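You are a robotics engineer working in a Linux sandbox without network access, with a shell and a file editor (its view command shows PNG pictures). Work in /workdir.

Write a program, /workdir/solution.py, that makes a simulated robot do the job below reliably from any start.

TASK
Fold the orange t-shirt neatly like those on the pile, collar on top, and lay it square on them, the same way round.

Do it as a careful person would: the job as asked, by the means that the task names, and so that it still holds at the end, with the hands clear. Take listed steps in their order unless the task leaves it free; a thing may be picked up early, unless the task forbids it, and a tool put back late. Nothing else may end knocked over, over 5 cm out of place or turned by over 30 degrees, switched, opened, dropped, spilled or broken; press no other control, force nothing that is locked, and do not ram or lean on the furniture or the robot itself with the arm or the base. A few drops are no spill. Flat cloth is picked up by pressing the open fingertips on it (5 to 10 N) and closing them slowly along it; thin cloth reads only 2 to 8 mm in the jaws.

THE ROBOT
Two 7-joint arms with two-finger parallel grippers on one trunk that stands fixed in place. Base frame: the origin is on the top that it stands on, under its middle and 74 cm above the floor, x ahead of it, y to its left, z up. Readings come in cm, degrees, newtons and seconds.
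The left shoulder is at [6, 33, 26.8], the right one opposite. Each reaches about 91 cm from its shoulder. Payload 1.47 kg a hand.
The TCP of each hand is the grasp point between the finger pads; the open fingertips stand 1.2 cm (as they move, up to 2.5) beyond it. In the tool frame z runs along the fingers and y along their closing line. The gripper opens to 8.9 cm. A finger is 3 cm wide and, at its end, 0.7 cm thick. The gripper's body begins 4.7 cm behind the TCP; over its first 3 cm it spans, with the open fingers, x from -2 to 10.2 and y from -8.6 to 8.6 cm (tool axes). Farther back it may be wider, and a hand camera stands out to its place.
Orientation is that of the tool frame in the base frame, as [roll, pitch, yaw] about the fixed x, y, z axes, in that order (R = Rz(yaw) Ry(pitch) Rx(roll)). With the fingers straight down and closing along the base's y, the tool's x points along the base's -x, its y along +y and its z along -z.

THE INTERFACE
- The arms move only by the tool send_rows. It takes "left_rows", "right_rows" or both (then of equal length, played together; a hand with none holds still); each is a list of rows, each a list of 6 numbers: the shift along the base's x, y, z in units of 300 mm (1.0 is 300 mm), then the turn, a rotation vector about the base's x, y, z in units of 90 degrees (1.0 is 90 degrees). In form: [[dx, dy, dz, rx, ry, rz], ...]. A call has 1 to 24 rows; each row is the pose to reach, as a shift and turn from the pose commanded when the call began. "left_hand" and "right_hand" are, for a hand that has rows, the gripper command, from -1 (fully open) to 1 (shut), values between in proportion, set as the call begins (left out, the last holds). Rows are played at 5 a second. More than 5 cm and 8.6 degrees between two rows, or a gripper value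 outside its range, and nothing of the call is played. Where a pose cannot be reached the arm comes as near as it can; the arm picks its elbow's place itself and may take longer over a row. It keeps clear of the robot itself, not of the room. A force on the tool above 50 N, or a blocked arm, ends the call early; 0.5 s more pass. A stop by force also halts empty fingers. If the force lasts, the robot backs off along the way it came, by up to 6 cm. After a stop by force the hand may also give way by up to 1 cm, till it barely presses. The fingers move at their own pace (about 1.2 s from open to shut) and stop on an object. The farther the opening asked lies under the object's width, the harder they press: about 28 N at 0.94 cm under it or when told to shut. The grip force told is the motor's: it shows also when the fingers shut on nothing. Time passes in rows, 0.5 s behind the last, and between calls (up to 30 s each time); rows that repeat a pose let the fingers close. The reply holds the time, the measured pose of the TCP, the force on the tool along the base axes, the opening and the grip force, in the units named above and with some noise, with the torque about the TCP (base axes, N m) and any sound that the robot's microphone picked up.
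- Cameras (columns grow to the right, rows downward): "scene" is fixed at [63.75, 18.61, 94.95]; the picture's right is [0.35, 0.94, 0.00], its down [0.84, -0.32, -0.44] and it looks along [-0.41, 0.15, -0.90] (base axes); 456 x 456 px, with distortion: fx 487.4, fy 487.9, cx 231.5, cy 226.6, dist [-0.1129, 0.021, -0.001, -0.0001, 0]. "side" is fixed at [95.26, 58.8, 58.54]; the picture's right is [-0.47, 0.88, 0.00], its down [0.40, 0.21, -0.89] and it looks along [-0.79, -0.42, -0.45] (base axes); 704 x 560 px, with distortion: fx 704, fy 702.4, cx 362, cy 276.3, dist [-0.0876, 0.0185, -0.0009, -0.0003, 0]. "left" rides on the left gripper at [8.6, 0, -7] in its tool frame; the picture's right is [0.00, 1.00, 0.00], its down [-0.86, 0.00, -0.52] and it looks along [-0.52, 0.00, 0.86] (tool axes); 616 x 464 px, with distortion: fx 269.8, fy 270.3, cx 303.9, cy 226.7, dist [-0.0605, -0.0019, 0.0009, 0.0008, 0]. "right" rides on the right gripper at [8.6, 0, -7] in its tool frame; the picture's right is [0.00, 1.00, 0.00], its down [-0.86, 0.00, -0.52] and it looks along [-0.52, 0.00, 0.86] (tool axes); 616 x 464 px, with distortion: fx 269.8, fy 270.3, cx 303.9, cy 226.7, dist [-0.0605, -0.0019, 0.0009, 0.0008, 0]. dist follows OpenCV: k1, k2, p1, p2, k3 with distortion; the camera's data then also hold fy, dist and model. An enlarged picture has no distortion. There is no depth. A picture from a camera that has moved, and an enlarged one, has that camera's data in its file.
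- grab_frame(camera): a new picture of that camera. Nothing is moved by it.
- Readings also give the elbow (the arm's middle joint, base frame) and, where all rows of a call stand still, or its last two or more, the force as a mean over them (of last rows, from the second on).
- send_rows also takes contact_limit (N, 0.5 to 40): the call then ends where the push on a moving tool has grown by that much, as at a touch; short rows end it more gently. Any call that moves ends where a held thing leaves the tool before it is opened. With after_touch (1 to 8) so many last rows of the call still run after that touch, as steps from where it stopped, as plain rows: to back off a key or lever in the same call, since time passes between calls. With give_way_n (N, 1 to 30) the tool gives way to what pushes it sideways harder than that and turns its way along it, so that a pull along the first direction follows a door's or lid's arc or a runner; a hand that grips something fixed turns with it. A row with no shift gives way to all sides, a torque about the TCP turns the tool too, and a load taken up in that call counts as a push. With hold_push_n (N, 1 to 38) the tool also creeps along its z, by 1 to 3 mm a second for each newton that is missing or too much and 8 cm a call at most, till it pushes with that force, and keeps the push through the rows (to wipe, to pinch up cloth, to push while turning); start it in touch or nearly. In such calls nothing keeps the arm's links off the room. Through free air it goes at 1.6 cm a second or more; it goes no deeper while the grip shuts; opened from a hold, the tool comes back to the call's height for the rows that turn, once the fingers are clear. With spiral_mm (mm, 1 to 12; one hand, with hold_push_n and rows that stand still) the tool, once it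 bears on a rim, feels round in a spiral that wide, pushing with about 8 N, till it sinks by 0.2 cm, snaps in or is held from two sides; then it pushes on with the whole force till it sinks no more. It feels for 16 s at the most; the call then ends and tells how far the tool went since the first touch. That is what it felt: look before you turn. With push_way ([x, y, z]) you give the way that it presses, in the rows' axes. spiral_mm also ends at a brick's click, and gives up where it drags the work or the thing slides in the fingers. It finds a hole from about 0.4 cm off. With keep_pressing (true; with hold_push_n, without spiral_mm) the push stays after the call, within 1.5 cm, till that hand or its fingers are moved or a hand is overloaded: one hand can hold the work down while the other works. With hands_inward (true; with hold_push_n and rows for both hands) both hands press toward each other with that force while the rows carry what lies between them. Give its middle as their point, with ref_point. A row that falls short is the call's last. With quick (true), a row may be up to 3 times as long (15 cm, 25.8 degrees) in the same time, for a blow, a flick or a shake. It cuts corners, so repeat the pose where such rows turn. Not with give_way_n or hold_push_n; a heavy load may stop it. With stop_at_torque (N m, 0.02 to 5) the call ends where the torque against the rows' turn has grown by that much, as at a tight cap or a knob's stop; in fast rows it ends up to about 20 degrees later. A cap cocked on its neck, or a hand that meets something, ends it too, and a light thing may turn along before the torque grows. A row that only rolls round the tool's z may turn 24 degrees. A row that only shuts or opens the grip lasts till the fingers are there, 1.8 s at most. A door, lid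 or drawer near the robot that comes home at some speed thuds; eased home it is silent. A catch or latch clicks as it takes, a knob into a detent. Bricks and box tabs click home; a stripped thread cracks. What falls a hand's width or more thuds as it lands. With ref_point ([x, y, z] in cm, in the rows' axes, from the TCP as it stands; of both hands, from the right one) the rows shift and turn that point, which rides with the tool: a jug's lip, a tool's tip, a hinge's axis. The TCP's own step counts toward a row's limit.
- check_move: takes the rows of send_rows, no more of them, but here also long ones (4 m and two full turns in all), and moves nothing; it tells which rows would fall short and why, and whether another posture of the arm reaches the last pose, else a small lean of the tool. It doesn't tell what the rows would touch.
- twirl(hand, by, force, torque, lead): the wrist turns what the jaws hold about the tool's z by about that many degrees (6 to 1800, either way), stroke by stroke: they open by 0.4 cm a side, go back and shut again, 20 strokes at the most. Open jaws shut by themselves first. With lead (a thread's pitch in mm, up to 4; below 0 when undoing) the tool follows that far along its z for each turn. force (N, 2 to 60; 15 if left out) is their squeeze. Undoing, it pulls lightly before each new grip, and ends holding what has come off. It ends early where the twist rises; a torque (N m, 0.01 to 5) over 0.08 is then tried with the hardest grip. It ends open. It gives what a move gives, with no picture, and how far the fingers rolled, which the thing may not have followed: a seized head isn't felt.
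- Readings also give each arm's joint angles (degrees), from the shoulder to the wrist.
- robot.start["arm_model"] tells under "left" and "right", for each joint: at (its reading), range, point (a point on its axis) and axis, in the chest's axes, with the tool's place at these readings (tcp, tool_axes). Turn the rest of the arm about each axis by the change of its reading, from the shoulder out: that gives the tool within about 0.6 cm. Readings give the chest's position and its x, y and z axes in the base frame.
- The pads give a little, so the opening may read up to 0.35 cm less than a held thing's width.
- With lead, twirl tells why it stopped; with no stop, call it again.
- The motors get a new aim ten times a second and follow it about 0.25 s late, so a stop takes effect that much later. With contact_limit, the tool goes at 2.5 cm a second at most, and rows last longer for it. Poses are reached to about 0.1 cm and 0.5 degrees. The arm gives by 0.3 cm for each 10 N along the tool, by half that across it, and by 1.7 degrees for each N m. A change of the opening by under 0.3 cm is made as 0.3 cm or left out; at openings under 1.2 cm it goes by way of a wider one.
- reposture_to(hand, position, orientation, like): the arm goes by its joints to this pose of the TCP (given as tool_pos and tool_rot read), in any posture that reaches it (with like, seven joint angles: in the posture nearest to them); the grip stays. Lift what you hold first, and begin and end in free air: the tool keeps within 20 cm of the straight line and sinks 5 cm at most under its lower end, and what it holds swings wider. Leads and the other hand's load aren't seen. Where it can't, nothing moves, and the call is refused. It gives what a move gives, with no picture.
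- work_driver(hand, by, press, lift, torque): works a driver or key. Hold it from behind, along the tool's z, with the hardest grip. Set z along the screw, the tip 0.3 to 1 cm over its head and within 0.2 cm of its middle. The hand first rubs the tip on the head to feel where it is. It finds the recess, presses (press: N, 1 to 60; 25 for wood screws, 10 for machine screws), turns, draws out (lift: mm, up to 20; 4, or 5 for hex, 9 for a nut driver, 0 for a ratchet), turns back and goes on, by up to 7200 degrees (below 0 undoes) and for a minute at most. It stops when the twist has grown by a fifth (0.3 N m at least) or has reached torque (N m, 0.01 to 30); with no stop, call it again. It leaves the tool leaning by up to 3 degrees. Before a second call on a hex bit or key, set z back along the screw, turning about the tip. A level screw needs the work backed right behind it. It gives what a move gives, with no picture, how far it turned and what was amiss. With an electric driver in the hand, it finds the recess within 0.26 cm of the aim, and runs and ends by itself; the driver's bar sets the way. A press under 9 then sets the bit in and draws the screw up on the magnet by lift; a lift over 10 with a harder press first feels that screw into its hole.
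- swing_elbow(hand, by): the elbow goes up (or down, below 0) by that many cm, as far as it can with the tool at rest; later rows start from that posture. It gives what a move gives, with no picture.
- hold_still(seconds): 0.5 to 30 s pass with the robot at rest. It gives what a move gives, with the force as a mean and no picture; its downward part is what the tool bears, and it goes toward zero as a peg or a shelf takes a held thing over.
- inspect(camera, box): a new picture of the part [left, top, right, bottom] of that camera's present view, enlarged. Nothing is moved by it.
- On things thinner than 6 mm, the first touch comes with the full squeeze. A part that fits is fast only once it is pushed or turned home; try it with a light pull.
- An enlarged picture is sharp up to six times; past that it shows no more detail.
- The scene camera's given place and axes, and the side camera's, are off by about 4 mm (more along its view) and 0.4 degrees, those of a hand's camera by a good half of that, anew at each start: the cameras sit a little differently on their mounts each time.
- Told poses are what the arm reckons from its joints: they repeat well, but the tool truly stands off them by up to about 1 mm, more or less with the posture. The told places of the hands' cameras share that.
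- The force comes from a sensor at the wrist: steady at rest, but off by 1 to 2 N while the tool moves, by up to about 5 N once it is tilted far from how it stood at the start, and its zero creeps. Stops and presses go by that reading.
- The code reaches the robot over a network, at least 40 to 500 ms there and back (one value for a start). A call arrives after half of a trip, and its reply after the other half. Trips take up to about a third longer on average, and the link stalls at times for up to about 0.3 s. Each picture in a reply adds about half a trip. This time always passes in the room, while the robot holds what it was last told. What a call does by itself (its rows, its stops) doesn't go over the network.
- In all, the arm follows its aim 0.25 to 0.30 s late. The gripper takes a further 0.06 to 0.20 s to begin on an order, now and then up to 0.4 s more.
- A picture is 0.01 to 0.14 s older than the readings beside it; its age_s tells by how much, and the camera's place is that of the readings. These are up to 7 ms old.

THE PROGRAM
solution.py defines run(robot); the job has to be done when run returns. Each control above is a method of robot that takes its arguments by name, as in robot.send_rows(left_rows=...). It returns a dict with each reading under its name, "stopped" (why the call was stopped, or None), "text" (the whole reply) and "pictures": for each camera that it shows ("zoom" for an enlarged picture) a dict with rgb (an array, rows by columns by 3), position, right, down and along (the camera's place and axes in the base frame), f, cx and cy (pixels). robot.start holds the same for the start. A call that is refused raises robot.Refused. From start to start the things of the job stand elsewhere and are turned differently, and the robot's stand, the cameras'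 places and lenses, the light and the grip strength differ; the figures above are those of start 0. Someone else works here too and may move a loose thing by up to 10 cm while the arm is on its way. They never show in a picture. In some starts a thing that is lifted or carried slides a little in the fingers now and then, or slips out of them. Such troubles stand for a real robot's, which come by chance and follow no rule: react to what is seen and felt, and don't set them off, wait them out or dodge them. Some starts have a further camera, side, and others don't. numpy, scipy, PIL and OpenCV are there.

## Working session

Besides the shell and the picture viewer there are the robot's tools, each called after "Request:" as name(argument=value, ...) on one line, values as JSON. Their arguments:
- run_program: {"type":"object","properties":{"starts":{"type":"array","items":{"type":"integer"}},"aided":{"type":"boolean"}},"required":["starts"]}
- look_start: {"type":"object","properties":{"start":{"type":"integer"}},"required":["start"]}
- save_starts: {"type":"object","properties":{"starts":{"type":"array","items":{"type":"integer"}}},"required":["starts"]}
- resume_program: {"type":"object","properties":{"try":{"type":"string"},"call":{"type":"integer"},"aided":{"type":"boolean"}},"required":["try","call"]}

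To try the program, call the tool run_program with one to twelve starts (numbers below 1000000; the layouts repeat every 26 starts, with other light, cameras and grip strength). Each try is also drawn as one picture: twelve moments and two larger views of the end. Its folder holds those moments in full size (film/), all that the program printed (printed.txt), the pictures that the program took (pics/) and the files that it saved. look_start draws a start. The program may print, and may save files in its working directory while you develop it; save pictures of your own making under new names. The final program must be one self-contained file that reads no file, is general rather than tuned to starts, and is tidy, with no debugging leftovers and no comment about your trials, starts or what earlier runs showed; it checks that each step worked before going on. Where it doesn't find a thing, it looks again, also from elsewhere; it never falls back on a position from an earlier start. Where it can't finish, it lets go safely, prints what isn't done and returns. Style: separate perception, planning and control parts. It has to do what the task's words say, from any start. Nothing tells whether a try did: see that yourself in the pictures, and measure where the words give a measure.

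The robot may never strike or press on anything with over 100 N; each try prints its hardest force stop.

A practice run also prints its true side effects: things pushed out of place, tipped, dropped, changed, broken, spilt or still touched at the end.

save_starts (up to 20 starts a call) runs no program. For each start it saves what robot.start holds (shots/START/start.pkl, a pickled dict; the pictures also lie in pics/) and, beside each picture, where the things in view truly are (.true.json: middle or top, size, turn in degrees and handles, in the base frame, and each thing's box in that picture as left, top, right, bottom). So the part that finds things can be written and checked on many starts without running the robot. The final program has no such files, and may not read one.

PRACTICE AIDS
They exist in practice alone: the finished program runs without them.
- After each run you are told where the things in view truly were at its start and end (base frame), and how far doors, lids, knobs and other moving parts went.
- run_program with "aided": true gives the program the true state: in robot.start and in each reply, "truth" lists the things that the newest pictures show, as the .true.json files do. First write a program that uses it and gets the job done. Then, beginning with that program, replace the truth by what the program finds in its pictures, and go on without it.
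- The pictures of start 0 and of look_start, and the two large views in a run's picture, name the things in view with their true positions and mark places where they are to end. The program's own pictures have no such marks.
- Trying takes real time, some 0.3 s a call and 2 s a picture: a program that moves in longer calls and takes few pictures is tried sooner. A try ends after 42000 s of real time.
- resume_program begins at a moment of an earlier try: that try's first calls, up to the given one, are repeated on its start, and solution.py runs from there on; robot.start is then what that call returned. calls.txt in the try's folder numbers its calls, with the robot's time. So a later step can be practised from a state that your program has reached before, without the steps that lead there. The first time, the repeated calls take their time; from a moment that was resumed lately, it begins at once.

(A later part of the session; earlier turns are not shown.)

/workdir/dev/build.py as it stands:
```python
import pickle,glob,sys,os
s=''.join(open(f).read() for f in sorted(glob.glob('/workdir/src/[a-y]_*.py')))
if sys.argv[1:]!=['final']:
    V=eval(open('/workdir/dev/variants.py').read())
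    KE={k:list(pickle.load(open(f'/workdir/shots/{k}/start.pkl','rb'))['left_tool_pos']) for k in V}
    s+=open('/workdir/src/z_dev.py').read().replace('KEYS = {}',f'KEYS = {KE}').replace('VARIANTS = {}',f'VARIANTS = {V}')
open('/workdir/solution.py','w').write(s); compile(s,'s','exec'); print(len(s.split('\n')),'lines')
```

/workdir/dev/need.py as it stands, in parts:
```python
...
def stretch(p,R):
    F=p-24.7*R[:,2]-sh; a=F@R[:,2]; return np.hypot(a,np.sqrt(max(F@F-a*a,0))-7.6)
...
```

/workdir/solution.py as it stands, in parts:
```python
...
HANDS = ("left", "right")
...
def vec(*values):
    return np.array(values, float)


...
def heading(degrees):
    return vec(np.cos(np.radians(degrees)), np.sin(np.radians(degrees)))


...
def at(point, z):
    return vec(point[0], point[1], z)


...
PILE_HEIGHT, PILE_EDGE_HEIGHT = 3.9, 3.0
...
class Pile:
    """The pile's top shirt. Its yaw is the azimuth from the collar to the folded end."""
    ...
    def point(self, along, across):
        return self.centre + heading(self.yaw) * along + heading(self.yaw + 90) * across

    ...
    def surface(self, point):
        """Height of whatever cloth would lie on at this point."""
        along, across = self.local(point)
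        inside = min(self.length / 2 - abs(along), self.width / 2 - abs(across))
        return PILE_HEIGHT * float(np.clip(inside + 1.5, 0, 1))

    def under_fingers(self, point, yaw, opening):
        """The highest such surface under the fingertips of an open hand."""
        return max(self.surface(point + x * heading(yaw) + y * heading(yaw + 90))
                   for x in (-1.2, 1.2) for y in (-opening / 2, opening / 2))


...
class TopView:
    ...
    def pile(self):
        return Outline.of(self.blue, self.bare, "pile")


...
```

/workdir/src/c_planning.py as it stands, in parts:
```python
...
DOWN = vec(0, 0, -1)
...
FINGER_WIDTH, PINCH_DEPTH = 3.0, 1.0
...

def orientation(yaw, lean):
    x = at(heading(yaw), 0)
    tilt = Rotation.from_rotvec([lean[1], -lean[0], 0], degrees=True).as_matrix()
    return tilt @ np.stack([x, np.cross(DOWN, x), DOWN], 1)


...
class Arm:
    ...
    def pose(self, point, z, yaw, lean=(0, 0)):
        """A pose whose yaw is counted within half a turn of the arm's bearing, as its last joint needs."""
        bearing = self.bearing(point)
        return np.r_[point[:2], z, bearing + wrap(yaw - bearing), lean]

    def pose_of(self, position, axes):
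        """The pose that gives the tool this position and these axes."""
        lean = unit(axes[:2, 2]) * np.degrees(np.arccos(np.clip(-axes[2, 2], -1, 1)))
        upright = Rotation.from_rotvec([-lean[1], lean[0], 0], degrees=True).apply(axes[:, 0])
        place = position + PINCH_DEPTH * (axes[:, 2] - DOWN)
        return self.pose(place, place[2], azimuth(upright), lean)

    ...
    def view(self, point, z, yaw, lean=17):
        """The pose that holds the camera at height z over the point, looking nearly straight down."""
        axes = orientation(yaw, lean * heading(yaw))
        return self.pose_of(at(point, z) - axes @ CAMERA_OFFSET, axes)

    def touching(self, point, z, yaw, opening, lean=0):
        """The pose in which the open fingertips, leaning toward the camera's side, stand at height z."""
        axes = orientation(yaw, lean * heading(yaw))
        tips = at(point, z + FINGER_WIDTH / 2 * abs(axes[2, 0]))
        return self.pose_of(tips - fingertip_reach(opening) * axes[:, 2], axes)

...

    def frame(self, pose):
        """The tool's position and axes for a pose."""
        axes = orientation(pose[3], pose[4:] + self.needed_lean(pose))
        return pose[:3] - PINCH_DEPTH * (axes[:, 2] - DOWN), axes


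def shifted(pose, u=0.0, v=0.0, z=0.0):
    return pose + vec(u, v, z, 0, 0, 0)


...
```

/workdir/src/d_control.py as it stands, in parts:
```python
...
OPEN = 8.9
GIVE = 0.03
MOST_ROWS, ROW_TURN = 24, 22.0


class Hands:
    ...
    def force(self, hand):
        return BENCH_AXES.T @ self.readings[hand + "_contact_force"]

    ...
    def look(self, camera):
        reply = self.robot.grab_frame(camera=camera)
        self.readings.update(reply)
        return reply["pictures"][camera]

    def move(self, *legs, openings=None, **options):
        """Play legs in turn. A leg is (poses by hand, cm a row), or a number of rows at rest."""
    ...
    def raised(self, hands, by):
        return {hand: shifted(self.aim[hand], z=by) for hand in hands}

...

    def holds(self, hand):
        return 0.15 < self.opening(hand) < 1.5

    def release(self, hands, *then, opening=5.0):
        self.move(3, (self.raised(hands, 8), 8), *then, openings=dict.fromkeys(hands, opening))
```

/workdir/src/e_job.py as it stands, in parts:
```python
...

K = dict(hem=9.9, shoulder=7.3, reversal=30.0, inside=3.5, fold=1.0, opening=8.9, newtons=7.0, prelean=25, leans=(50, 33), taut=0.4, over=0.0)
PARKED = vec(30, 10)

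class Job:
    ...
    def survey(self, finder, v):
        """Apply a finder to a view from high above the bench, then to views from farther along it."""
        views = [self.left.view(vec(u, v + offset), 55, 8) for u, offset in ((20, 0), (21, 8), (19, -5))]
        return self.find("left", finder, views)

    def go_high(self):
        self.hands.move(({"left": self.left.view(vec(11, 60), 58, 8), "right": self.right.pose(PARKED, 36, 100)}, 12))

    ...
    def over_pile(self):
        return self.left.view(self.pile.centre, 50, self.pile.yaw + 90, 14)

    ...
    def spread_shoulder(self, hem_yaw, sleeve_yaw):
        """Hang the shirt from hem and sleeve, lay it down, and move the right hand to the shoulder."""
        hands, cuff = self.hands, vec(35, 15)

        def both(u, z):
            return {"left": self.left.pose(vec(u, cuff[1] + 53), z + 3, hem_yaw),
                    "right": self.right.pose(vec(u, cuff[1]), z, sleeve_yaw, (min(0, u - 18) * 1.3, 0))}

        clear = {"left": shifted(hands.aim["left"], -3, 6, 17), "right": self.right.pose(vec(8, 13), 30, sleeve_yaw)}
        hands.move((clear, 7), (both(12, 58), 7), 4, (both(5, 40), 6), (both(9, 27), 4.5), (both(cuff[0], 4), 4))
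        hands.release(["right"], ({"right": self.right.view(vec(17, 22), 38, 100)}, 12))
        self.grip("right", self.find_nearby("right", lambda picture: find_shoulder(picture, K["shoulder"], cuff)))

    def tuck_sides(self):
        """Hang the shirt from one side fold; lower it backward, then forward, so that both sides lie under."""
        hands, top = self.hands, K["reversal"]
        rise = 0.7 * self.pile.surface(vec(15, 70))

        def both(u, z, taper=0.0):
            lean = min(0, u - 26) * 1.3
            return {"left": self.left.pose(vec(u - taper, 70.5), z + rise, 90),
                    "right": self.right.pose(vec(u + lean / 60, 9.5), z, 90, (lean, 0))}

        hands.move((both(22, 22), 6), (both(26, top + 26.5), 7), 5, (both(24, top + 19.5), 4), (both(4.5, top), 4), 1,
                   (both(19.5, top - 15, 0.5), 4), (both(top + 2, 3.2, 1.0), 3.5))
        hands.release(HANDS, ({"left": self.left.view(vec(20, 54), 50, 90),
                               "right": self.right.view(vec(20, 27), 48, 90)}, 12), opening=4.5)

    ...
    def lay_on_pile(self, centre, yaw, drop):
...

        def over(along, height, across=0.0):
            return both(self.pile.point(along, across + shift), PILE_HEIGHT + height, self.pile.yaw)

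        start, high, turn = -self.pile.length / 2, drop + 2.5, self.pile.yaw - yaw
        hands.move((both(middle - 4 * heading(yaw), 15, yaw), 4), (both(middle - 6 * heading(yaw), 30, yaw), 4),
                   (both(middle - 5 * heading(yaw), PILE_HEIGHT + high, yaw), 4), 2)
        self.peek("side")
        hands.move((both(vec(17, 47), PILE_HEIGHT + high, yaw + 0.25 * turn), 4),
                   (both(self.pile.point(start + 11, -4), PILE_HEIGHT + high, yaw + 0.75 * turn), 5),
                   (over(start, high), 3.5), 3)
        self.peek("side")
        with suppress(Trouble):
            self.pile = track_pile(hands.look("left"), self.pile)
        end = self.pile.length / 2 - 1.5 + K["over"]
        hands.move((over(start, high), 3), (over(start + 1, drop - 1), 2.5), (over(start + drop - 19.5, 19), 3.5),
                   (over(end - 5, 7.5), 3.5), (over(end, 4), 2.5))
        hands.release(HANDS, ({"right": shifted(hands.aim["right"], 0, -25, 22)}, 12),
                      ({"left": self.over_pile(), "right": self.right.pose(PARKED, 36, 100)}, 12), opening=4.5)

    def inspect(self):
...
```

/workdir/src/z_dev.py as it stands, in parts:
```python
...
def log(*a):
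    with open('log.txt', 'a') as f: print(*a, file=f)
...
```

View /workdir/out/a.png

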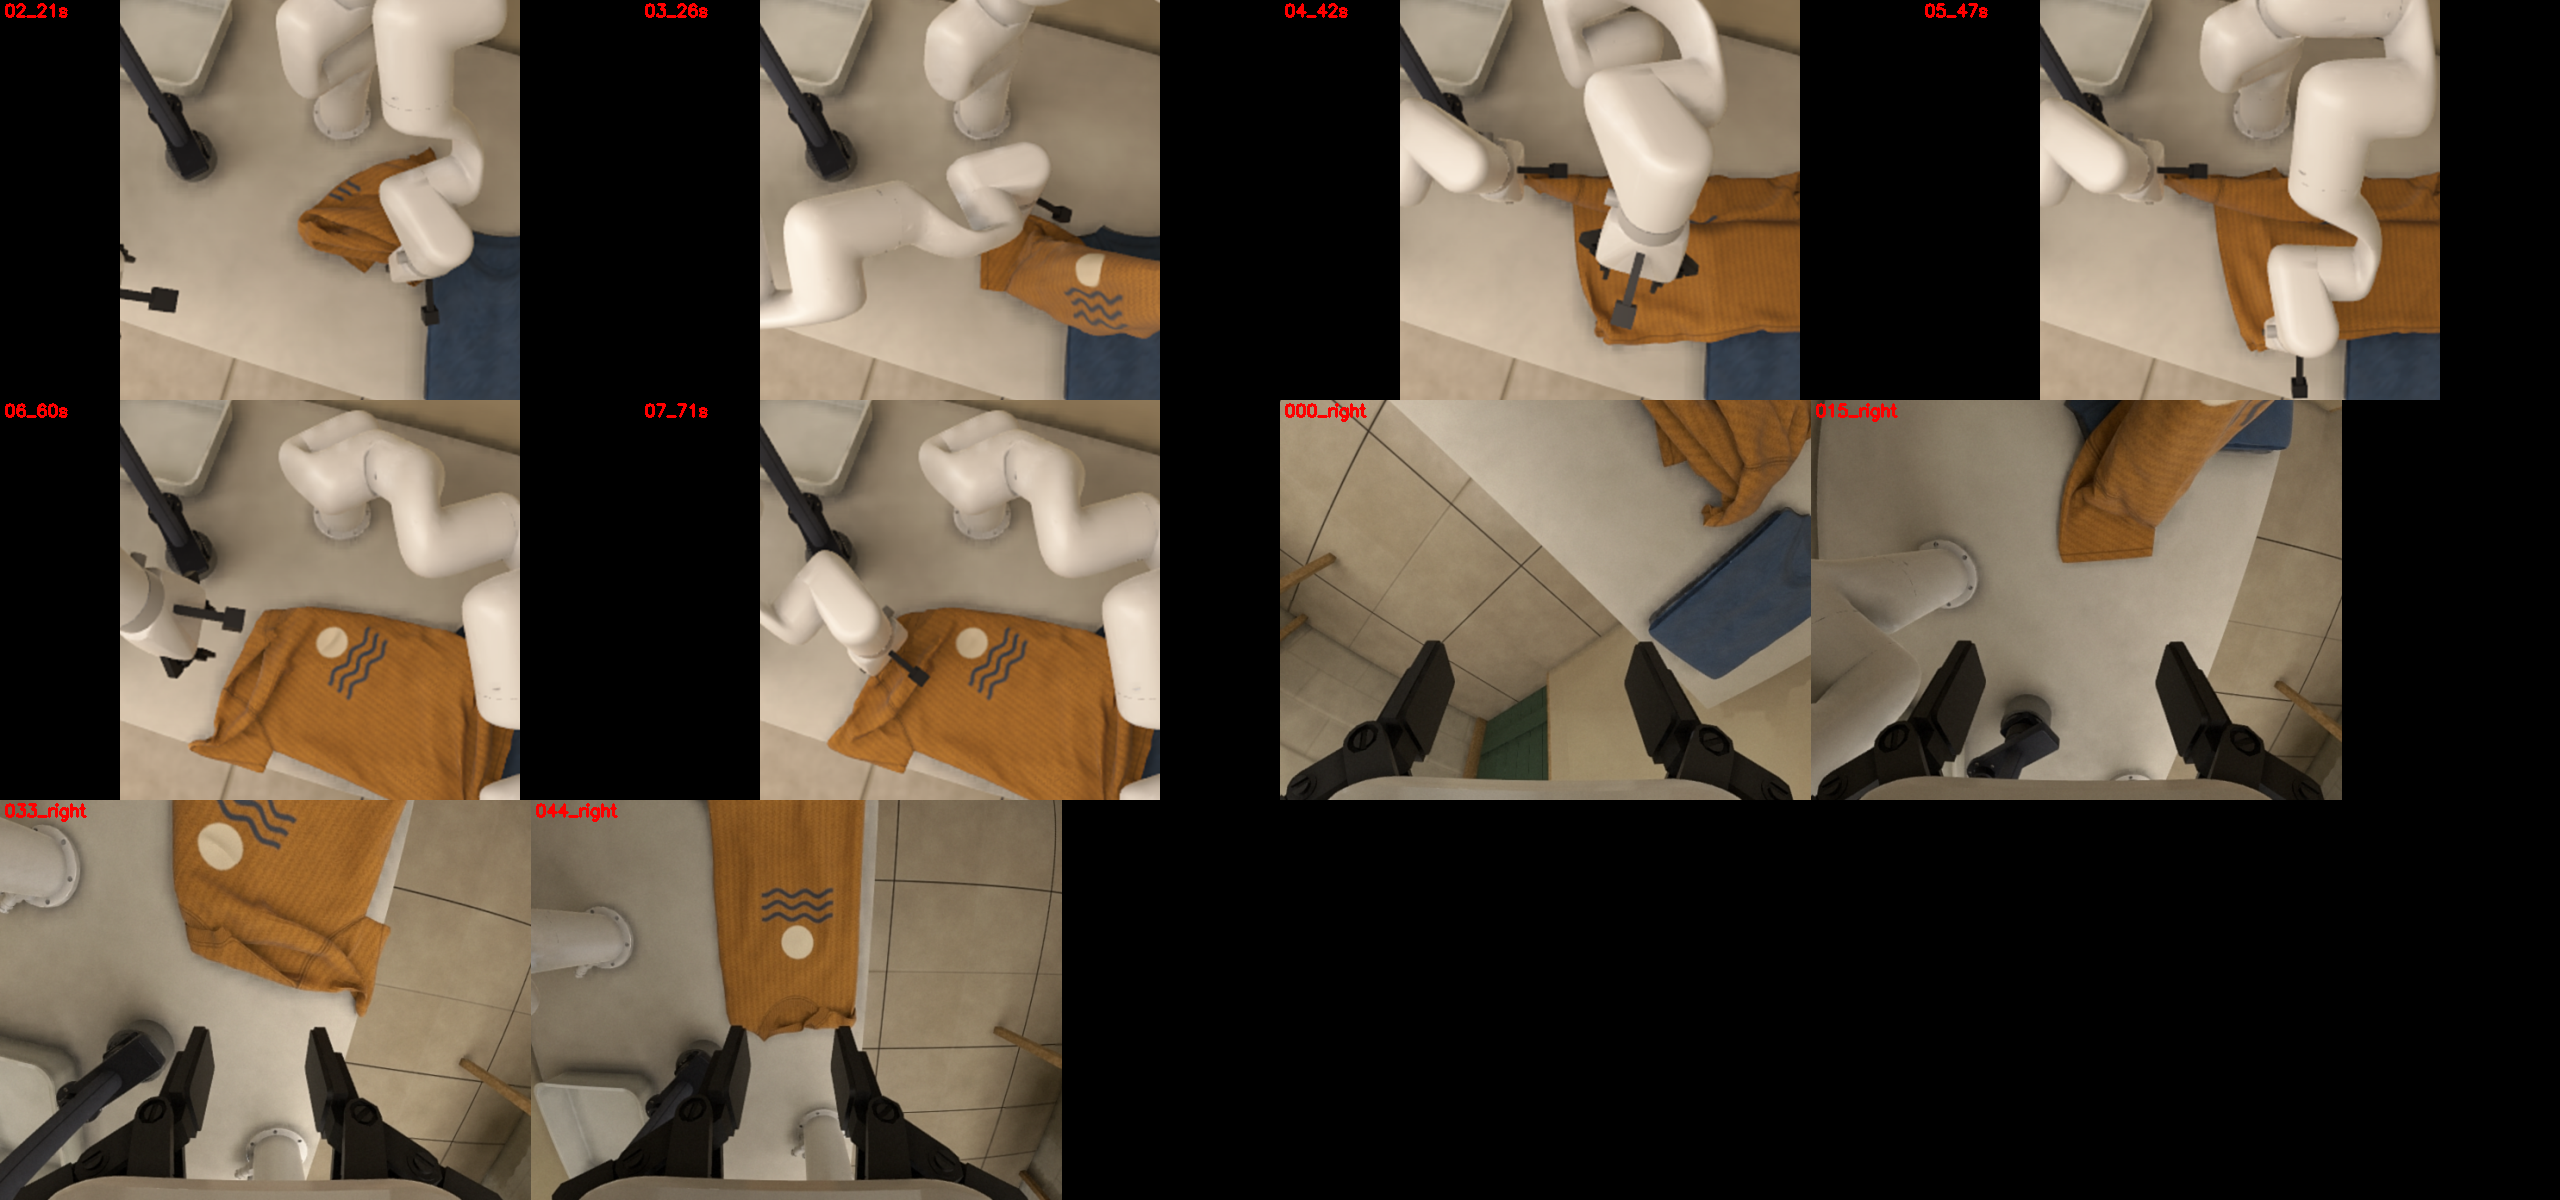

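```bash
cd /workdir; cp -r src src_r15; python3 - <<'E'
import re
def sub(f,a,b,n=1):
    s=open(f).read(); assert s.count(a)>=1,(f,a); open(f,'w').write(s.replace(a,b) if n==0 else s.replace(a,b,n))
J='src/e_job.py'; D='src/d_control.py'; P='src/c_planning.py'
sub(J,'K = dict(hem=9.9, shoulder=7.3, reversal=30.0, inside=3.5, fold=1.0, opening=8.9, newtons=7.0, prelean=25, leans=(50, 33), taut=0.4, over=0.0)\nPARKED = vec(30, 10)',
 'K = dict(hem=9.9, shoulder=7.3, reversal=28.6, inside=3.5, fold=0.2, opening=8.9, newtons=7.0, prelean=32, leans=(50, 33), taut=0.4, over=0.0, pitch=0, twist=85, tension=1.5, pat=1)\nPARKED = vec(41, 0)')
sub(J,'''        hands, cuff = self.hands, vec(35, 15)

        def both(u, z):
            return {"left": self.left.pose(vec(u, cuff[1] + 53), z + 3, hem_yaw),
                    "right": self.right.pose(vec(u, cuff[1]), z, sleeve_yaw, (min(0, u - 18) * 1.3, 0))}

        clear = {"left": shifted(hands.aim["left"], -3, 6, 17), "right": self.right.pose(vec(8, 13), 30, sleeve_yaw)}
        hands.move((clear, 7), (both(12, 58), 7), 4, (both(5, 40), 6), (both(9, 27), 4.5), (both(cuff[0], 4), 4))
''','''        hands, cuff, span = self.hands, vec(35, 15), 51.5

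        def both(u, z):
            return {"left": self.left.pose(vec(u, cuff[1] + span), z + 3, hem_yaw),
                    "right": self.right.pose(vec(u, cuff[1]), z, sleeve_yaw + K["twist"], (min(0, u - 18) * 1.3, 0))}

        clear = {"left": shifted(hands.aim["left"], -3, 6, 17), "right": self.right.pose(vec(8, 13), 30, sleeve_yaw + 0.3 * K["twist"])}
        hands.move((clear, 7), (both(12, 58), 7), 3)
        span += hands.stretch(1.0)
        hands.move((both(5, 40), 6), (both(9, 27), 4.5), (both(cuff[0], 4), 4))
''')
sub(J,'''        hands, top = self.hands, K["reversal"]
        rise = 0.7 * self.pile.surface(vec(15, 70))

        def both(u, z, taper=0.0):
            lean = min(0, u - 26) * 1.3
            return {"left": self.left.pose(vec(u - taper, 70.5), z + rise, 90),
                    "right": self.right.pose(vec(u + lean / 60, 9.5), z, 90, (lean, 0))}

        hands.move((both(22, 22), 6), (both(26, top + 26.5), 7), 5, (both(24, top + 19.5), 4), (both(4.5, top), 4), 1,
                   (both(19.5, top - 15, 0.5), 4), (both(top + 2, 3.2, 1.0), 3.5))
''','''        hands, top, span = self.hands, K["reversal"], 59.5
        rise = 0.7 * self.pile.surface(vec(15, 70))

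        def both(u, z, taper=0.0):
            lean, hem = min(0, u - 26) * 1.3, vec(u - taper, 9.5 + span)
            return {"left": self.left.pose(hem, max(z + rise, self.pile.under_fingers(hem, 90, 4.5) + 3.2), 90),
                    "right": self.right.pose(vec(u + lean / 60, 9.5), z, 90, (lean, 0))}

        hands.move((both(22, 22), 6), (both(26, 56.5), 7), 3)
        span += hands.stretch(K["tension"])
        hands.move((both(24, top + 19.5), 4), (both(4.5, top), 4), 1,
                   (both(19.5, top - 15, 0.5), 4), (both(top + 2, 3.3, 1.0), 3.5))
''')
sub(J,'''        def over(along, height, across=0.0):
            return both(self.pile.point(along, across + shift), PILE_HEIGHT + height, self.pile.yaw)

        start, high, turn = -self.pile.length / 2, drop''','''        def over(along, height, pitch=0.0):
            poses = both(self.pile.point(along, shift), PILE_HEIGHT + height, self.pile.yaw)
            return {hand: hands.arms[hand].tipped(pose, -pitch * heading(self.pile.yaw)) for hand, pose in poses.items()}

        start, high, turn = -self.pile.length / 2 - 0.6, drop''')
sub(J,'''        end = self.pile.length / 2 - 1.5 + K["over"]
''','''        pitch = K["pitch"]
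        end = self.pile.length / 2 - 2.6 + K["over"] + pitch / 40
''')
sub(J,'''(over(start + drop - 19.5, 19), 3.5),
                   (over(end - 5, 7.5), 3.5), (over(end, 4), 2.5))
        hands.release(HANDS, ({"right": shifted(hands.aim["right"], 0, -25, 22)}, 12),
                      ({"left": self.over_pile(), "right": self.right.pose(PARKED, 36, 100)}, 12), opening=4.5)
''','''(over(start + drop - 19.5, 19, pitch / 3), 3.5),
                   (over(end - 5, 7.5, pitch), 3.5), (over(end, 4, pitch), 2.5))
        hands.release(HANDS, ({"right": shifted(hands.aim["right"], 0, -25, 22)}, 12),
                      ({"left": self.over_pile(), "right": self.right.pose(PARKED, 36, 100)}, 12), opening=4.5 - pitch / 40)
''')
sub(P,'''    def frame(self, pose):''','''    def tipped(self, pose, lean):
        """The pose with a further lean, turned about the pinched cloth."""
        axes = tilt(lean) @ self.frame(pose)[1]
        return self.pose_of(pose[:3] - PINCH_DEPTH * (axes[:, 2] - DOWN), axes)

    def frame(self, pose):''')
sub(P,'''def orientation(yaw, lean):
    x = at(heading(yaw), 0)
    tilt = Rotation.from_rotvec([lean[1], -lean[0], 0], degrees=True).as_matrix()
    return tilt @ np.stack([x, np.cross(DOWN, x), DOWN], 1)
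''','''def tilt(lean):
    return Rotation.from_rotvec([lean[1], -lean[0], 0], degrees=True).as_matrix()


def orientation(yaw, lean):
    x = at(heading(yaw), 0)
    return tilt(lean) @ np.stack([x, np.cross(DOWN, x), DOWN], 1)
''')
sub(P,'''        upright = Rotation.from_rotvec([-lean[1], lean[0], 0], degrees=True).apply(axes[:, 0])
''','''        upright = tilt(-lean) @ axes[:, 0]
''')
sub(D,'''        self.move(3, (self.raised(hands, 8), 8), *then, openings=dict.fromkeys(hands, opening))
''','''        """Open the hands and draw them back along their fingers."""
        back = {hand: shifted(self.aim[hand], *-8 * self.arms[hand].frame(self.aim[hand])[1][:, 2]) for hand in hands}
        self.move(3, (back, 8), *then, openings=dict.fromkeys(hands, opening))
''')
sub(D,'''    def holds(self, hand):''','''    def stretch(self, newtons):
        """Move the left hand along the bench till the cloth pulls so much harder; tells how far that is."""
        def pull():
            return (self.force("right")[1] - self.force("left")[1]) / 2

        slack, pulls = pull(), [0.0]
        while pulls[-1] < newtons and len(pulls) < 7:
            self.move(({"left": shifted(self.aim["left"], v=STRETCH_STEP), "right": self.aim["right"]}, 2), 2)
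            pulls.append(pull() - slack)
        return STRETCH_STEP * (len(pulls) - 2 + np.interp(newtons, sorted(pulls[-2:]), (0, 1)))

    def holds(self, hand):''')
sub(D,'GIVE = 0.03\n','GIVE = 0.03\nSTRETCH_STEP = 1.2\n')
open('src/z_dev.py','a').write('''

def _stereo(s):
    for a, c in ((-9, 2), (0, 13), (9, 2)):
        s.hands.move(({'left': s.left.view(s.pile.point(a, c), 41, s.pile.yaw + 90, 17)}, 14)); s.hands.look('left')
    log('STEREO')
def _end(s):
    _stereo(s)
    if K['pat']:
        P = s.pile; legs = []
        for c in (-9.5, 9.5):
            q = s.left.touching(P.point(P.length / 2 - 4.5, c), PILE_HEIGHT + 1.3, P.yaw + 90, 3.5)
            legs += [({'left': shifted(q, z=6)}, 12), ({'left': q}, 3), 1, ({'left': shifted(q, z=6)}, 6)]
        s.hands.move(*legs, openings={'left': 3.5}); _stereo(s)
if K.get('pat') is not None: Job.return_pile = _end
''')
E
cat > dev/test_clear.py <<'E'

def run(robot):
    job = Job(robot); h = job.hands
    job.go_high(); job.pile = P = job.survey(find_pile, 70)
    def t(name, *legs):
        try: h.move(*legs)
        except Trouble as e: log('FAIL', name, e)
        else: log('ok', name)
    t('near', ({'left': job.left.pose(vec(24, 20), 25, 74)}, 12))
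    job.go_high()
    for u, z in ((12, 58), (5, 40), (9, 27), (35, 14)):
        t('shoulder', ({"left": job.left.pose(vec(u, 68), z + 3, 90), "right": job.right.pose(vec(u, 15), z, 175, (min(0, u - 18) * 1.3, 0))}, 10))
    t('view', ({"right": job.right.view(vec(17, 22), 38, 100)}, 12))
    for span in (15, 12):
        def both(point, z, yaw, pitch=0):
            a = heading(yaw + 90)
            ps = {"left": job.left.pose(point + a * span / 2, z, yaw + 90), "right": job.right.pose(point - a * span / 2, z, yaw + 90, 32 * a)}
            return {k: h.arms[k].tipped(p, -pitch * heading(yaw)) for k, p in ps.items()}
        t('apart', ({'left': job.left.view(vec(20, 54), 50, 90), 'right': job.right.view(vec(20, 27), 48, 90)}, 12))
        t(f'{span} pinch', (both(vec(18, 42), 14, 90), 10))
        t(f'{span} hang', (both(vec(18, 37), 40, 90), 10))
        Q = Pile(vec(12, 68), 12, 27.3, 35.2)
        t(f'{span} carry', (both(vec(17, 47), 40, 70), 8), (both(Q.point(-7, -4), 40, 31), 8), (both(Q.point(-18, 0), 40, 12), 8))
        t(f'{span} lay', (both(Q.point(-3, 0), 23, 12, 15), 8), (both(Q.point(16, 0), 13, 12, 50), 8))
        t('off', ({"right": shifted(h.aim["right"], 0, -25, 22)}, 12), ({"left": job.over_pile(), "right": job.right.pose(PARKED, 36, 100)}, 12))
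E
python3 dev/build.py; cat dev/test_clear.py >> solution.py
```

```text
952 lines
```

Request:
run_program(starts=[9], aided=true)

```text
start 9: the program ran to its end; ended at 45 s after 22 calls; force stops 0; side effects: none; picture: runs/016_start9/film.png
truly, at the start (base frame, cm): orange t-shirt middle [33.9, 18.4, 2.8], its own corners (two of the hem, then the upper outer ends) [[43.8, 18.8, 0.1], [35.3, 26.8, 1.8], [48.7, 16.4, 0.1], [21.7, 8.8, 0.1]], the middle of its top edge [28.7, 33.6, 1.3], 18% lying open; folded t-shirt middle [64.9, 49.1, 2.9], turned 62.0 degrees; folded t-shirt middle [64.0, 50.4, 0.9], turned 59.0 degrees
truly, at the end (base frame, cm): orange t-shirt middle [33.9, 18.4, 2.8], its own corners (two of the hem, then the upper outer ends) [[43.8, 18.8, 0.1], [35.3, 26.8, 1.8], [48.7, 16.4, 0.1], [21.7, 8.8, 0.1]], the middle of its top edge [28.7, 33.6, 1.3], 18% lying open; folded t-shirt middle [64.9, 49.1, 2.9], turned 62.0 degrees; folded t-shirt middle [64.0, 50.4, 0.9], turned 59.0 degrees
```

```bash
cd /workdir; cut -c1-200 runs/016_start9/log.txt
```

```text
t=2.9 go_high | l [1.5,60.6,42.3] L12 F[-0.2,0.4,0.0] w8.87 el-21 j7 8 | r [36.0,9.2,34.1] L0 F[0.6,-0.1,0.5] w8.87 el24 j7 -65 
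t=4.3 go_high | l [5.2,59.2,48.8] L17 F[-0.3,-0.0,-0.1] w8.87 el-22 j7 -50 | r [41.0,0.0,36.0] L0 F[0.4,0.2,0.0] w8.87 el18 j7 -43 
   look left  own [[17.7,44.3,0.1],[6.0,43.9,1.8],[22.8,46.0,0.1],[9.1,21.6,0.1]] neck [-3.5,44.1,1.3] top 8.3 size None
   > find_pile Pile [11.2, 80.5] 16.8 27.2x35.1
t=7.0  | l [24.0,20.1,25.0] L0 F[-0.1,-0.2,-0.1] w8.87 el-18 j7 66 
ok near
t=9.5 go_high | l [5.3,59.1,48.8] L17 F[-0.1,0.2,0.0] w8.87 el-22 j7 -49 | r [41.0,-0.1,36.0] L0 F[0.4,-0.1,0.4] w8.87 el18 j7 -43 
t=11.9  | l [12.0,68.0,61.0] L27 F[-0.4,-0.0,-0.2] w8.87 el-15 j7 37 | r [12.0,14.9,58.1] L8 F[0.3,-0.1,0.3] w8.87 el26 j7 -62 
ok shoulder
t=13.9  | l [5.1,68.0,43.2] L0 F[0.1,0.0,-0.1] w8.87 el-16 j7 31 | r [5.1,14.9,40.0] L17 F[0.1,0.1,0.4] w8.87 el25 j7 -69 
ok shoulder
t=15.8  | l [9.0,68.0,30.1] L0 F[0.1,-0.1,0.0] w8.87 el-15 j7 35 | r [9.0,15.0,27.1] L12 F[0.6,-0.3,0.5] w8.87 el25 j7 -75 
ok shoulder
t=17.3  | l [35.0,68.0,17.0] L0 F[-0.1,-0.1,-0.2] w8.87 el1 j7 54 | r [35.0,15.0,14.0] L0 F[0.1,-0.3,0.4] w8.87 el26 j7 -100 
ok shoulder
t=18.8  | r [17.9,16.2,28.9] L17 F[0.8,0.3,0.3] w8.87 el19 j7 -15 
ok view
t=21.0  | l [20.1,48.1,40.8] L17 F[-0.4,-0.1,-0.2] w8.87 el-20 j7 71 | r [20.0,21.1,38.9] L17 F[-0.0,0.1,0.3] w8.87 el19 j7 -4 
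ok apart
t=22.9  | l [10.5,42.0,13.9] L0 F[-0.1,0.1,0.0] w8.87 el-23 j7 149 | r [25.5,42.0,14.0] L32 F[0.0,0.0,-0.1] w8.87 el36 j7 -105 
ok 15 pinch
t=24.2  | l [10.5,37.0,39.9] L0 F[0.1,-0.6,0.2] w8.87 el-27 j7 154 | r [25.4,37.0,40.0] L32 F[0.1,0.4,-0.2] w8.87 el34 j7 -92 
ok 15 hang
t=26.5  | l [-7.2,71.6,39.9] L0 F[-0.1,-0.2,-0.1] w8.87 el-19 j7 28 | r [-4.2,56.9,40.0] L51 F[0.0,-0.6,0.2] w8.87 el19 j7 19 
ok 15 carry
t=28.5  | l [26.2,78.7,13.2] L30 F[-0.1,-0.0,1.7] w8.87 el4 j7 66 | r [29.1,64.0,13.3] L70 F[-0.2,-0.9,1.1] w8.87 el40 j7 -48 
ok 15 lay
t=31.4  | l [13.1,74.3,41.0] L14 F[-0.1,-0.3,0.0] w8.87 el-10 j7 53 | r [41.1,-0.0,36.1] L0 F[0.5,0.1,0.4] w8.87 el6 j7 -74 
ok off
t=33.4  | l [20.1,48.2,40.8] L17 F[-0.3,0.3,-0.2] w8.87 el-20 j7 72 | r [20.0,21.1,38.9] L17 F[0.6,-0.2,0.2] w8.87 el2 j7 -34 
ok apart
t=35.9  | l [12.0,42.0,14.0] L0 F[-0.1,-0.2,-0.3] w8.87 el-22 j7 155 | r [24.1,42.0,14.0] L32 F[-0.1,0.1,0.1] w8.87 el19 j7 -128 
ok 12 pinch
t=37.2  | l [12.1,37.0,40.0] L0 F[-0.2,-0.1,-0.3] w8.87 el-27 j7 161 | r [24.0,36.9,40.0] L32 F[-0.3,0.4,-0.2] w8.87 el23 j7 -110 
ok 12 hang
t=39.6  | l [-6.8,70.1,40.1] L0 F[0.0,0.0,-0.1] w8.87 el-20 j7 31 | r [-4.4,58.3,40.0] L56 F[0.1,0.0,0.3] w8.87 el9 j7 -15 
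ok 12 carry
t=41.7  | l [26.6,77.0,12.8] L29 F[-0.1,0.1,-0.7] w8.87 el5 j7 62 | r [29.3,65.4,12.6] L73 F[0.7,0.1,-0.8] w8.87 el27 j7 -63 
ok 12 lay
t=45.1  | l [13.2,74.3,41.1] L14 F[-0.1,-0.1,-0.3] w8.87 el-9 j7 51 | r [41.1,-0.0,36.0] L0 F[0.6,-0.1,0.2] w8.87 el33 j7 -18 
ok off
```

```bash
cd /workdir; cat > dev/variants.py <<'E'
{
 2:dict(inside=4.5,pitch=15),
 20:dict(inside=6.5,pitch=0,leans=(53,37)),
 5:dict(inside=2.5,pitch=25),
 9:dict(inside=5.5,pitch=25,newtons=10,leans=(52,35)),
 13:dict(inside=3.5,pitch=0,newtons=10),
}
E
python3 dev/build.py; (timeout 400 python3 dev/lrun.py 5 c=1.5 2>&1 | tail -8); tail -22 /tmp/l5/log.txt | cut -c1-180
```

```text
952 lines
  ! t=56.0 right post 0.7 2
  ! t=57.1 right post 0.5 2
Not done: the fingertips found nothing firm to press on
5 t 87 {'x': (np.float64(-45.5), np.float64(-11.9)), 'y': (np.float64(-4.0), np.float64(-7.8)), 'size': (28.8, 60.4), 'ang': -8.0, 'fill': np.float64(0.88), 'neck': [-57.2, 0.4, 2.0], 'top': 8.0}
t=61.8 tuck_sides | l [26.0,69.0,59.2] L37 F[0.0,0.0,0.0] w0.6 el-14 j7 59 | r [26.0,9.5,56.5] L0 F[0.0,0.0,0.0] w0.6 el17 j7 -23 
t=63.1 tuck_sides/stretch | l [26.0,70.2,59.2] L38 F[0.0,0.0,0.0] w0.6 el-14 j7 58 | r [26.0,9.5,56.5] L0 F[0.0,0.0,0.0] w0.6 el17 j7 -23 
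t=64.4 tuck_sides/stretch | l [26.0,71.4,59.2] L39 F[0.0,0.0,0.0] w0.6 el-14 j7 58 | r [26.0,9.5,56.5] L0 F[0.0,0.0,0.0] w0.6 el17 j7 -23 
t=65.7 tuck_sides/stretch | l [26.0,72.6,59.2] L40 F[0.0,0.0,0.0] w0.6 el-14 j7 57 | r [26.0,9.5,56.5] L0 F[0.0,0.0,0.0] w0.6 el17 j7 -23 
t=67.0 tuck_sides/stretch | l [26.0,73.8,59.2] L42 F[0.0,0.0,0.0] w0.6 el-14 j7 57 | r [26.0,9.5,56.5] L0 F[0.0,0.0,0.0] w0.6 el17 j7 -23 
t=68.3 tuck_sides/stretch | l [26.0,75.0,59.2] L43 F[0.0,0.0,0.0] w0.6 el-14 j7 56 | r [26.0,9.5,56.5] L0 F[0.0,0.0,0.0] w0.6 el17 j7 -23 
t=69.6 tuck_sides/stretch | l [26.0,76.2,59.2] L44 F[0.0,0.0,0.0] w0.6 el-14 j7 56 | r [26.0,9.5,56.5] L0 F[0.0,0.0,0.0] w0.6 el17 j7 -23 
t=74.7 tuck_sides | l [29.6,76.2,7.1] L0 F[0.0,0.0,0.0] w0.6 el-5 j7 62 | r [30.6,9.5,3.3] L0 F[0.0,0.0,0.0] w0.6 el1 j7 -58 
t=77.0 tuck_sides/release | l [20.0,48.1,40.8] L17 F[0.0,0.0,0.0] w4.5 el-13 j7 49 | r [20.0,21.1,38.8] L17 F[0.0,0.0,0.0] w4.5 el4 j7 -31 
   look left  own [[24.0,71.8,4.0],[17.3,69.4,5.7],[11.9,27.2,0.1],[15.3,22.8,4.8]] neck [20.3,14.1,2.0] top 8.0 size None top [10.1,70.4] 11
   look right  own [[24.0,71.8,4.0],[17.3,69.4,5.7],[11.9,27.2,0.1],[15.4,22.8,4.9]] neck [20.3,14.1,2.0] top 8.0 size None top [10.1,70.4] 11
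   > find_strip Strip yaw 95.6 collar 10.9 len 38.0 [[[9.8, 20.0], [35.0, 22.4]], [[6.0, 31.7], [34.0, 34.4]], [[5.3, 47.7], [32.8, 50.4]]][25.3, 28.1, 27.7]
t=79.9 take_strip/pinch_layers/press | l [7.5,50.1,5.4] L0 F[0.0,0.0,0.0] w8.9 el-6 j7 108 | r [28.6,52.2,2.2] L33 F[0.0,0.0,28.3] w8.9 el27 j7 -133 
t=80.8 take_strip/pinch_layers/press | l [7.5,50.1,4.8] L0 F[0.0,0.0,0.0] w8.9 el-6 j7 108 | r [28.6,52.2,3.0] L33 F[0.0,0.0,9.1] w8.9 el27 j7 -132 
t=81.7 take_strip/pinch_layers/press | l [7.5,50.1,4.3] L0 F[0.0,0.0,0.0] w8.9 el-6 j7 108 | r [28.6,52.2,3.0] L33 F[0.0,0.0,7.1] w8.9 el27 j7 -132 
t=82.6 take_strip/pinch_layers/press | l [7.5,50.1,3.8] L0 F[0.0,0.0,0.0] w8.9 el-5 j7 107 | r [28.6,52.2,3.0] L33 F[0.0,0.0,7.0] w8.9 el27 j7 -132 
t=83.5 take_strip/pinch_layers/press | l [7.5,50.1,3.3] L0 F[0.0,0.0,0.0] w8.9 el-5 j7 107 | r [28.6,52.2,3.0] L33 F[0.0,0.0,7.0] w8.9 el27 j7 -132 
t=84.4 take_strip/pinch_layers/press | l [7.5,50.1,2.8] L0 F[0.0,0.0,0.0] w8.9 el-5 j7 106 | r [28.6,52.2,3.0] L33 F[0.0,0.0,7.0] w8.9 el27 j7 -132 
t=85.3 take_strip/pinch_layers/press | l [7.5,50.1,2.3] L0 F[0.0,0.0,0.0] w8.9 el-4 j7 105 | r [28.6,52.2,3.0] L33 F[0.0,0.0,7.0] w8.9 el27 j7 -132 
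t=86.2 take_strip/pinch_layers/press | l [7.5,50.1,1.8] L0 F[0.0,0.0,0.0] w8.9 el-4 j7 105 | r [28.6,52.2,3.0] L33 F[0.0,0.0,7.0] w8.9 el27 j7 -132 
t=87.1 take_strip/pinch_layers/press | l [7.5,50.1,1.3] L0 F[0.0,0.0,11.5] w8.9 el-4 j7 104 | r [28.6,52.2,3.0] L33 F[0.0,0.0,7.0] w8.9 el27 j7 -132 
real 58
```

Request:
run_program(starts=[2,20,5,9,13], aided=true)

```text
start 2: the program ran to its end; ended at 124 s after 63 calls; force stops 0; side effects: ts pile was pushed out of place; picture: runs/017_start2/film.png
truly, at the start (base frame, cm): orange t-shirt middle [18.7, 0.2, 2.8], its own corners (two of the hem, then the upper outer ends) [[28.4, 1.4, 0.1], [19.4, 8.7, 1.8], [33.6, -0.5, 0.1], [7.4, -10.4, 0.1]], the middle of its top edge [12.1, 14.8, 1.3], 18% lying open; folded t-shirt middle [40.6, 32.0, 2.9], turned 42.0 degrees; folded t-shirt middle [40.3, 34.0, 0.9], turned 40.0 degrees
truly, at the end (base frame, cm): orange t-shirt middle [48.3, 37.4, 5.5], its own corners (two of the hem, then the upper outer ends) [[35.4, 42.0, 5.2], [41.0, 50.4, 5.3], [41.9, 40.7, 4.4], [42.4, 46.1, 5.8]], the middle of its top edge [37.0, 51.8, 4.1], 27% lying open; folded t-shirt middle [47.1, 38.2, 2.9], turned 48.0 degrees; folded t-shirt middle [45.6, 39.0, 0.9], turned 46.0 degrees
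overhangs [0.3 0.8 0.4 2.1]

start 20: the program ran to its end; ended at 21 s after 17 calls; force stops 0; side effects: ts pile was pushed out of place; ts pile is still touched; ts shirt is still touched; picture: runs/017_start20/film.png
truly, at the start (base frame, cm): orange t-shirt middle [31.6, 28.6, 2.8], its own corners (two of the hem, then the upper outer ends) [[41.0, 31.5, 0.1], [30.8, 37.1, 1.8], [46.4, 30.4, 0.1], [22.3, 16.2, 0.1]], the middle of its top edge [22.6, 41.8, 1.3], 18% lying open; folded t-shirt middle [62.8, 43.9, 2.9], turned 54.0 degrees; folded t-shirt middle [61.4, 44.8, 0.9], turned 51.0 degrees
truly, at the end (base frame, cm): orange t-shirt middle [31.6, 28.1, 2.5], its own corners (two of the hem, then the upper outer ends) [[39.1, 29.8, 0.1], [31.5, 36.9, 2.4], [44.8, 27.4, 0.1], [22.3, 16.2, 0.1]], the middle of its top edge [22.6, 41.8, 1.3], 16% lying open; folded t-shirt middle [56.9, 37.7, 0.9], turned 54.0 degrees; folded t-shirt middle [58.6, 37.2, 2.9], turned 54.0 degrees
Not done: the fingertips found nothing firm to press on

start 5: the program ran to its end; ended at 125 s after 64 calls; force stops 0; side effects: none; picture: runs/017_start5/film.png
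truly, at the start (base frame, cm): orange t-shirt middle [34.0, 15.5, 2.8], its own corners (two of the hem, then the upper outer ends) [[43.0, 11.5, 0.1], [39.0, 22.4, 1.8], [46.4, 7.2, 0.1], [18.8, 12.3, 0.1]], the middle of its top edge [36.0, 31.4, 1.3], 18% lying open; folded t-shirt middle [57.4, 43.3, 2.9], turned 53.0 degrees; folded t-shirt middle [56.1, 44.2, 0.9], turned 50.0 degrees
truly, at the end (base frame, cm): orange t-shirt middle [58.4, 41.0, 5.3], its own corners (two of the hem, then the upper outer ends) [[44.3, 41.2, 4.6], [51.6, 54.5, 6.0], [51.2, 45.6, 4.9], [48.3, 44.7, 5.1]], the middle of its top edge [43.4, 51.7, 4.1], 29% lying open; folded t-shirt middle [56.7, 41.3, 2.9], turned 59.0 degrees; folded t-shirt middle [55.6, 42.3, 0.9], turned 56.0 degrees
overhangs [0.8 0.8 1.5 2.1]

start 9: the program ran to its end; ended at 118 s after 64 calls; force stops 0; side effects: ts pile was pushed out of place; picture: runs/017_start9/film.png
truly, at the start (base frame, cm): orange t-shirt middle [33.9, 18.4, 2.8], its own corners (two of the hem, then the upper outer ends) [[43.8, 18.8, 0.1], [35.3, 26.8, 1.8], [48.7, 16.4, 0.1], [21.7, 8.8, 0.1]], the middle of its top edge [28.7, 33.6, 1.3], 18% lying open; folded t-shirt middle [64.9, 49.1, 2.9], turned 62.0 degrees; folded t-shirt middle [64.0, 50.4, 0.9], turned 59.0 degrees
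truly, at the end (base frame, cm): orange t-shirt middle [60.3, 36.9, 5.4], its own corners (two of the hem, then the upper outer ends) [[45.3, 38.5, 4.8], [48.8, 48.2, 4.4], [56.3, 45.4, 4.8], [51.8, 42.4, 6.5]], the middle of its top edge [47.5, 48.8, 4.1], 26% lying open; folded t-shirt middle [58.2, 37.0, 2.9], turned 59.0 degrees; folded t-shirt middle [57.1, 38.1, 0.9], turned 56.0 degrees
overhangs [-0.7  1.4 -0.7  1.4]

start 13: the program ran to its end; ended at 137 s after 67 calls; force stops 0; side effects: ts pile was pushed out of place; picture: runs/017_start13/film.png
truly, at the start (base frame, cm): orange t-shirt middle [32.2, 28.9, 2.8], its own corners (two of the hem, then the upper outer ends) [[41.9, 30.5, 0.1], [32.6, 37.4, 1.8], [47.2, 28.7, 0.1], [21.3, 17.9, 0.1]], the middle of its top edge [25.2, 43.3, 1.3], 18% lying open; folded t-shirt middle [55.8, 53.5, 2.9], turned 59.0 degrees; folded t-shirt middle [54.7, 54.5, 0.9], turned 56.0 degrees
truly, at the end (base frame, cm): orange t-shirt middle [52.5, 43.3, 5.3], its own corners (two of the hem, then the upper outer ends) [[39.8, 45.3, 4.9], [44.6, 57.9, 4.6], [45.1, 48.3, 4.4], [40.8, 45.4, 5.5]], the middle of its top edge [35.3, 50.6, 4.1], 29% lying open; folded t-shirt middle [51.2, 44.0, 2.9], turned 64.0 degrees; folded t-shirt middle [50.4, 45.3, 0.9], turned 62.0 degrees
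overhangs [0.4 0.6 2.3 1.9]
```

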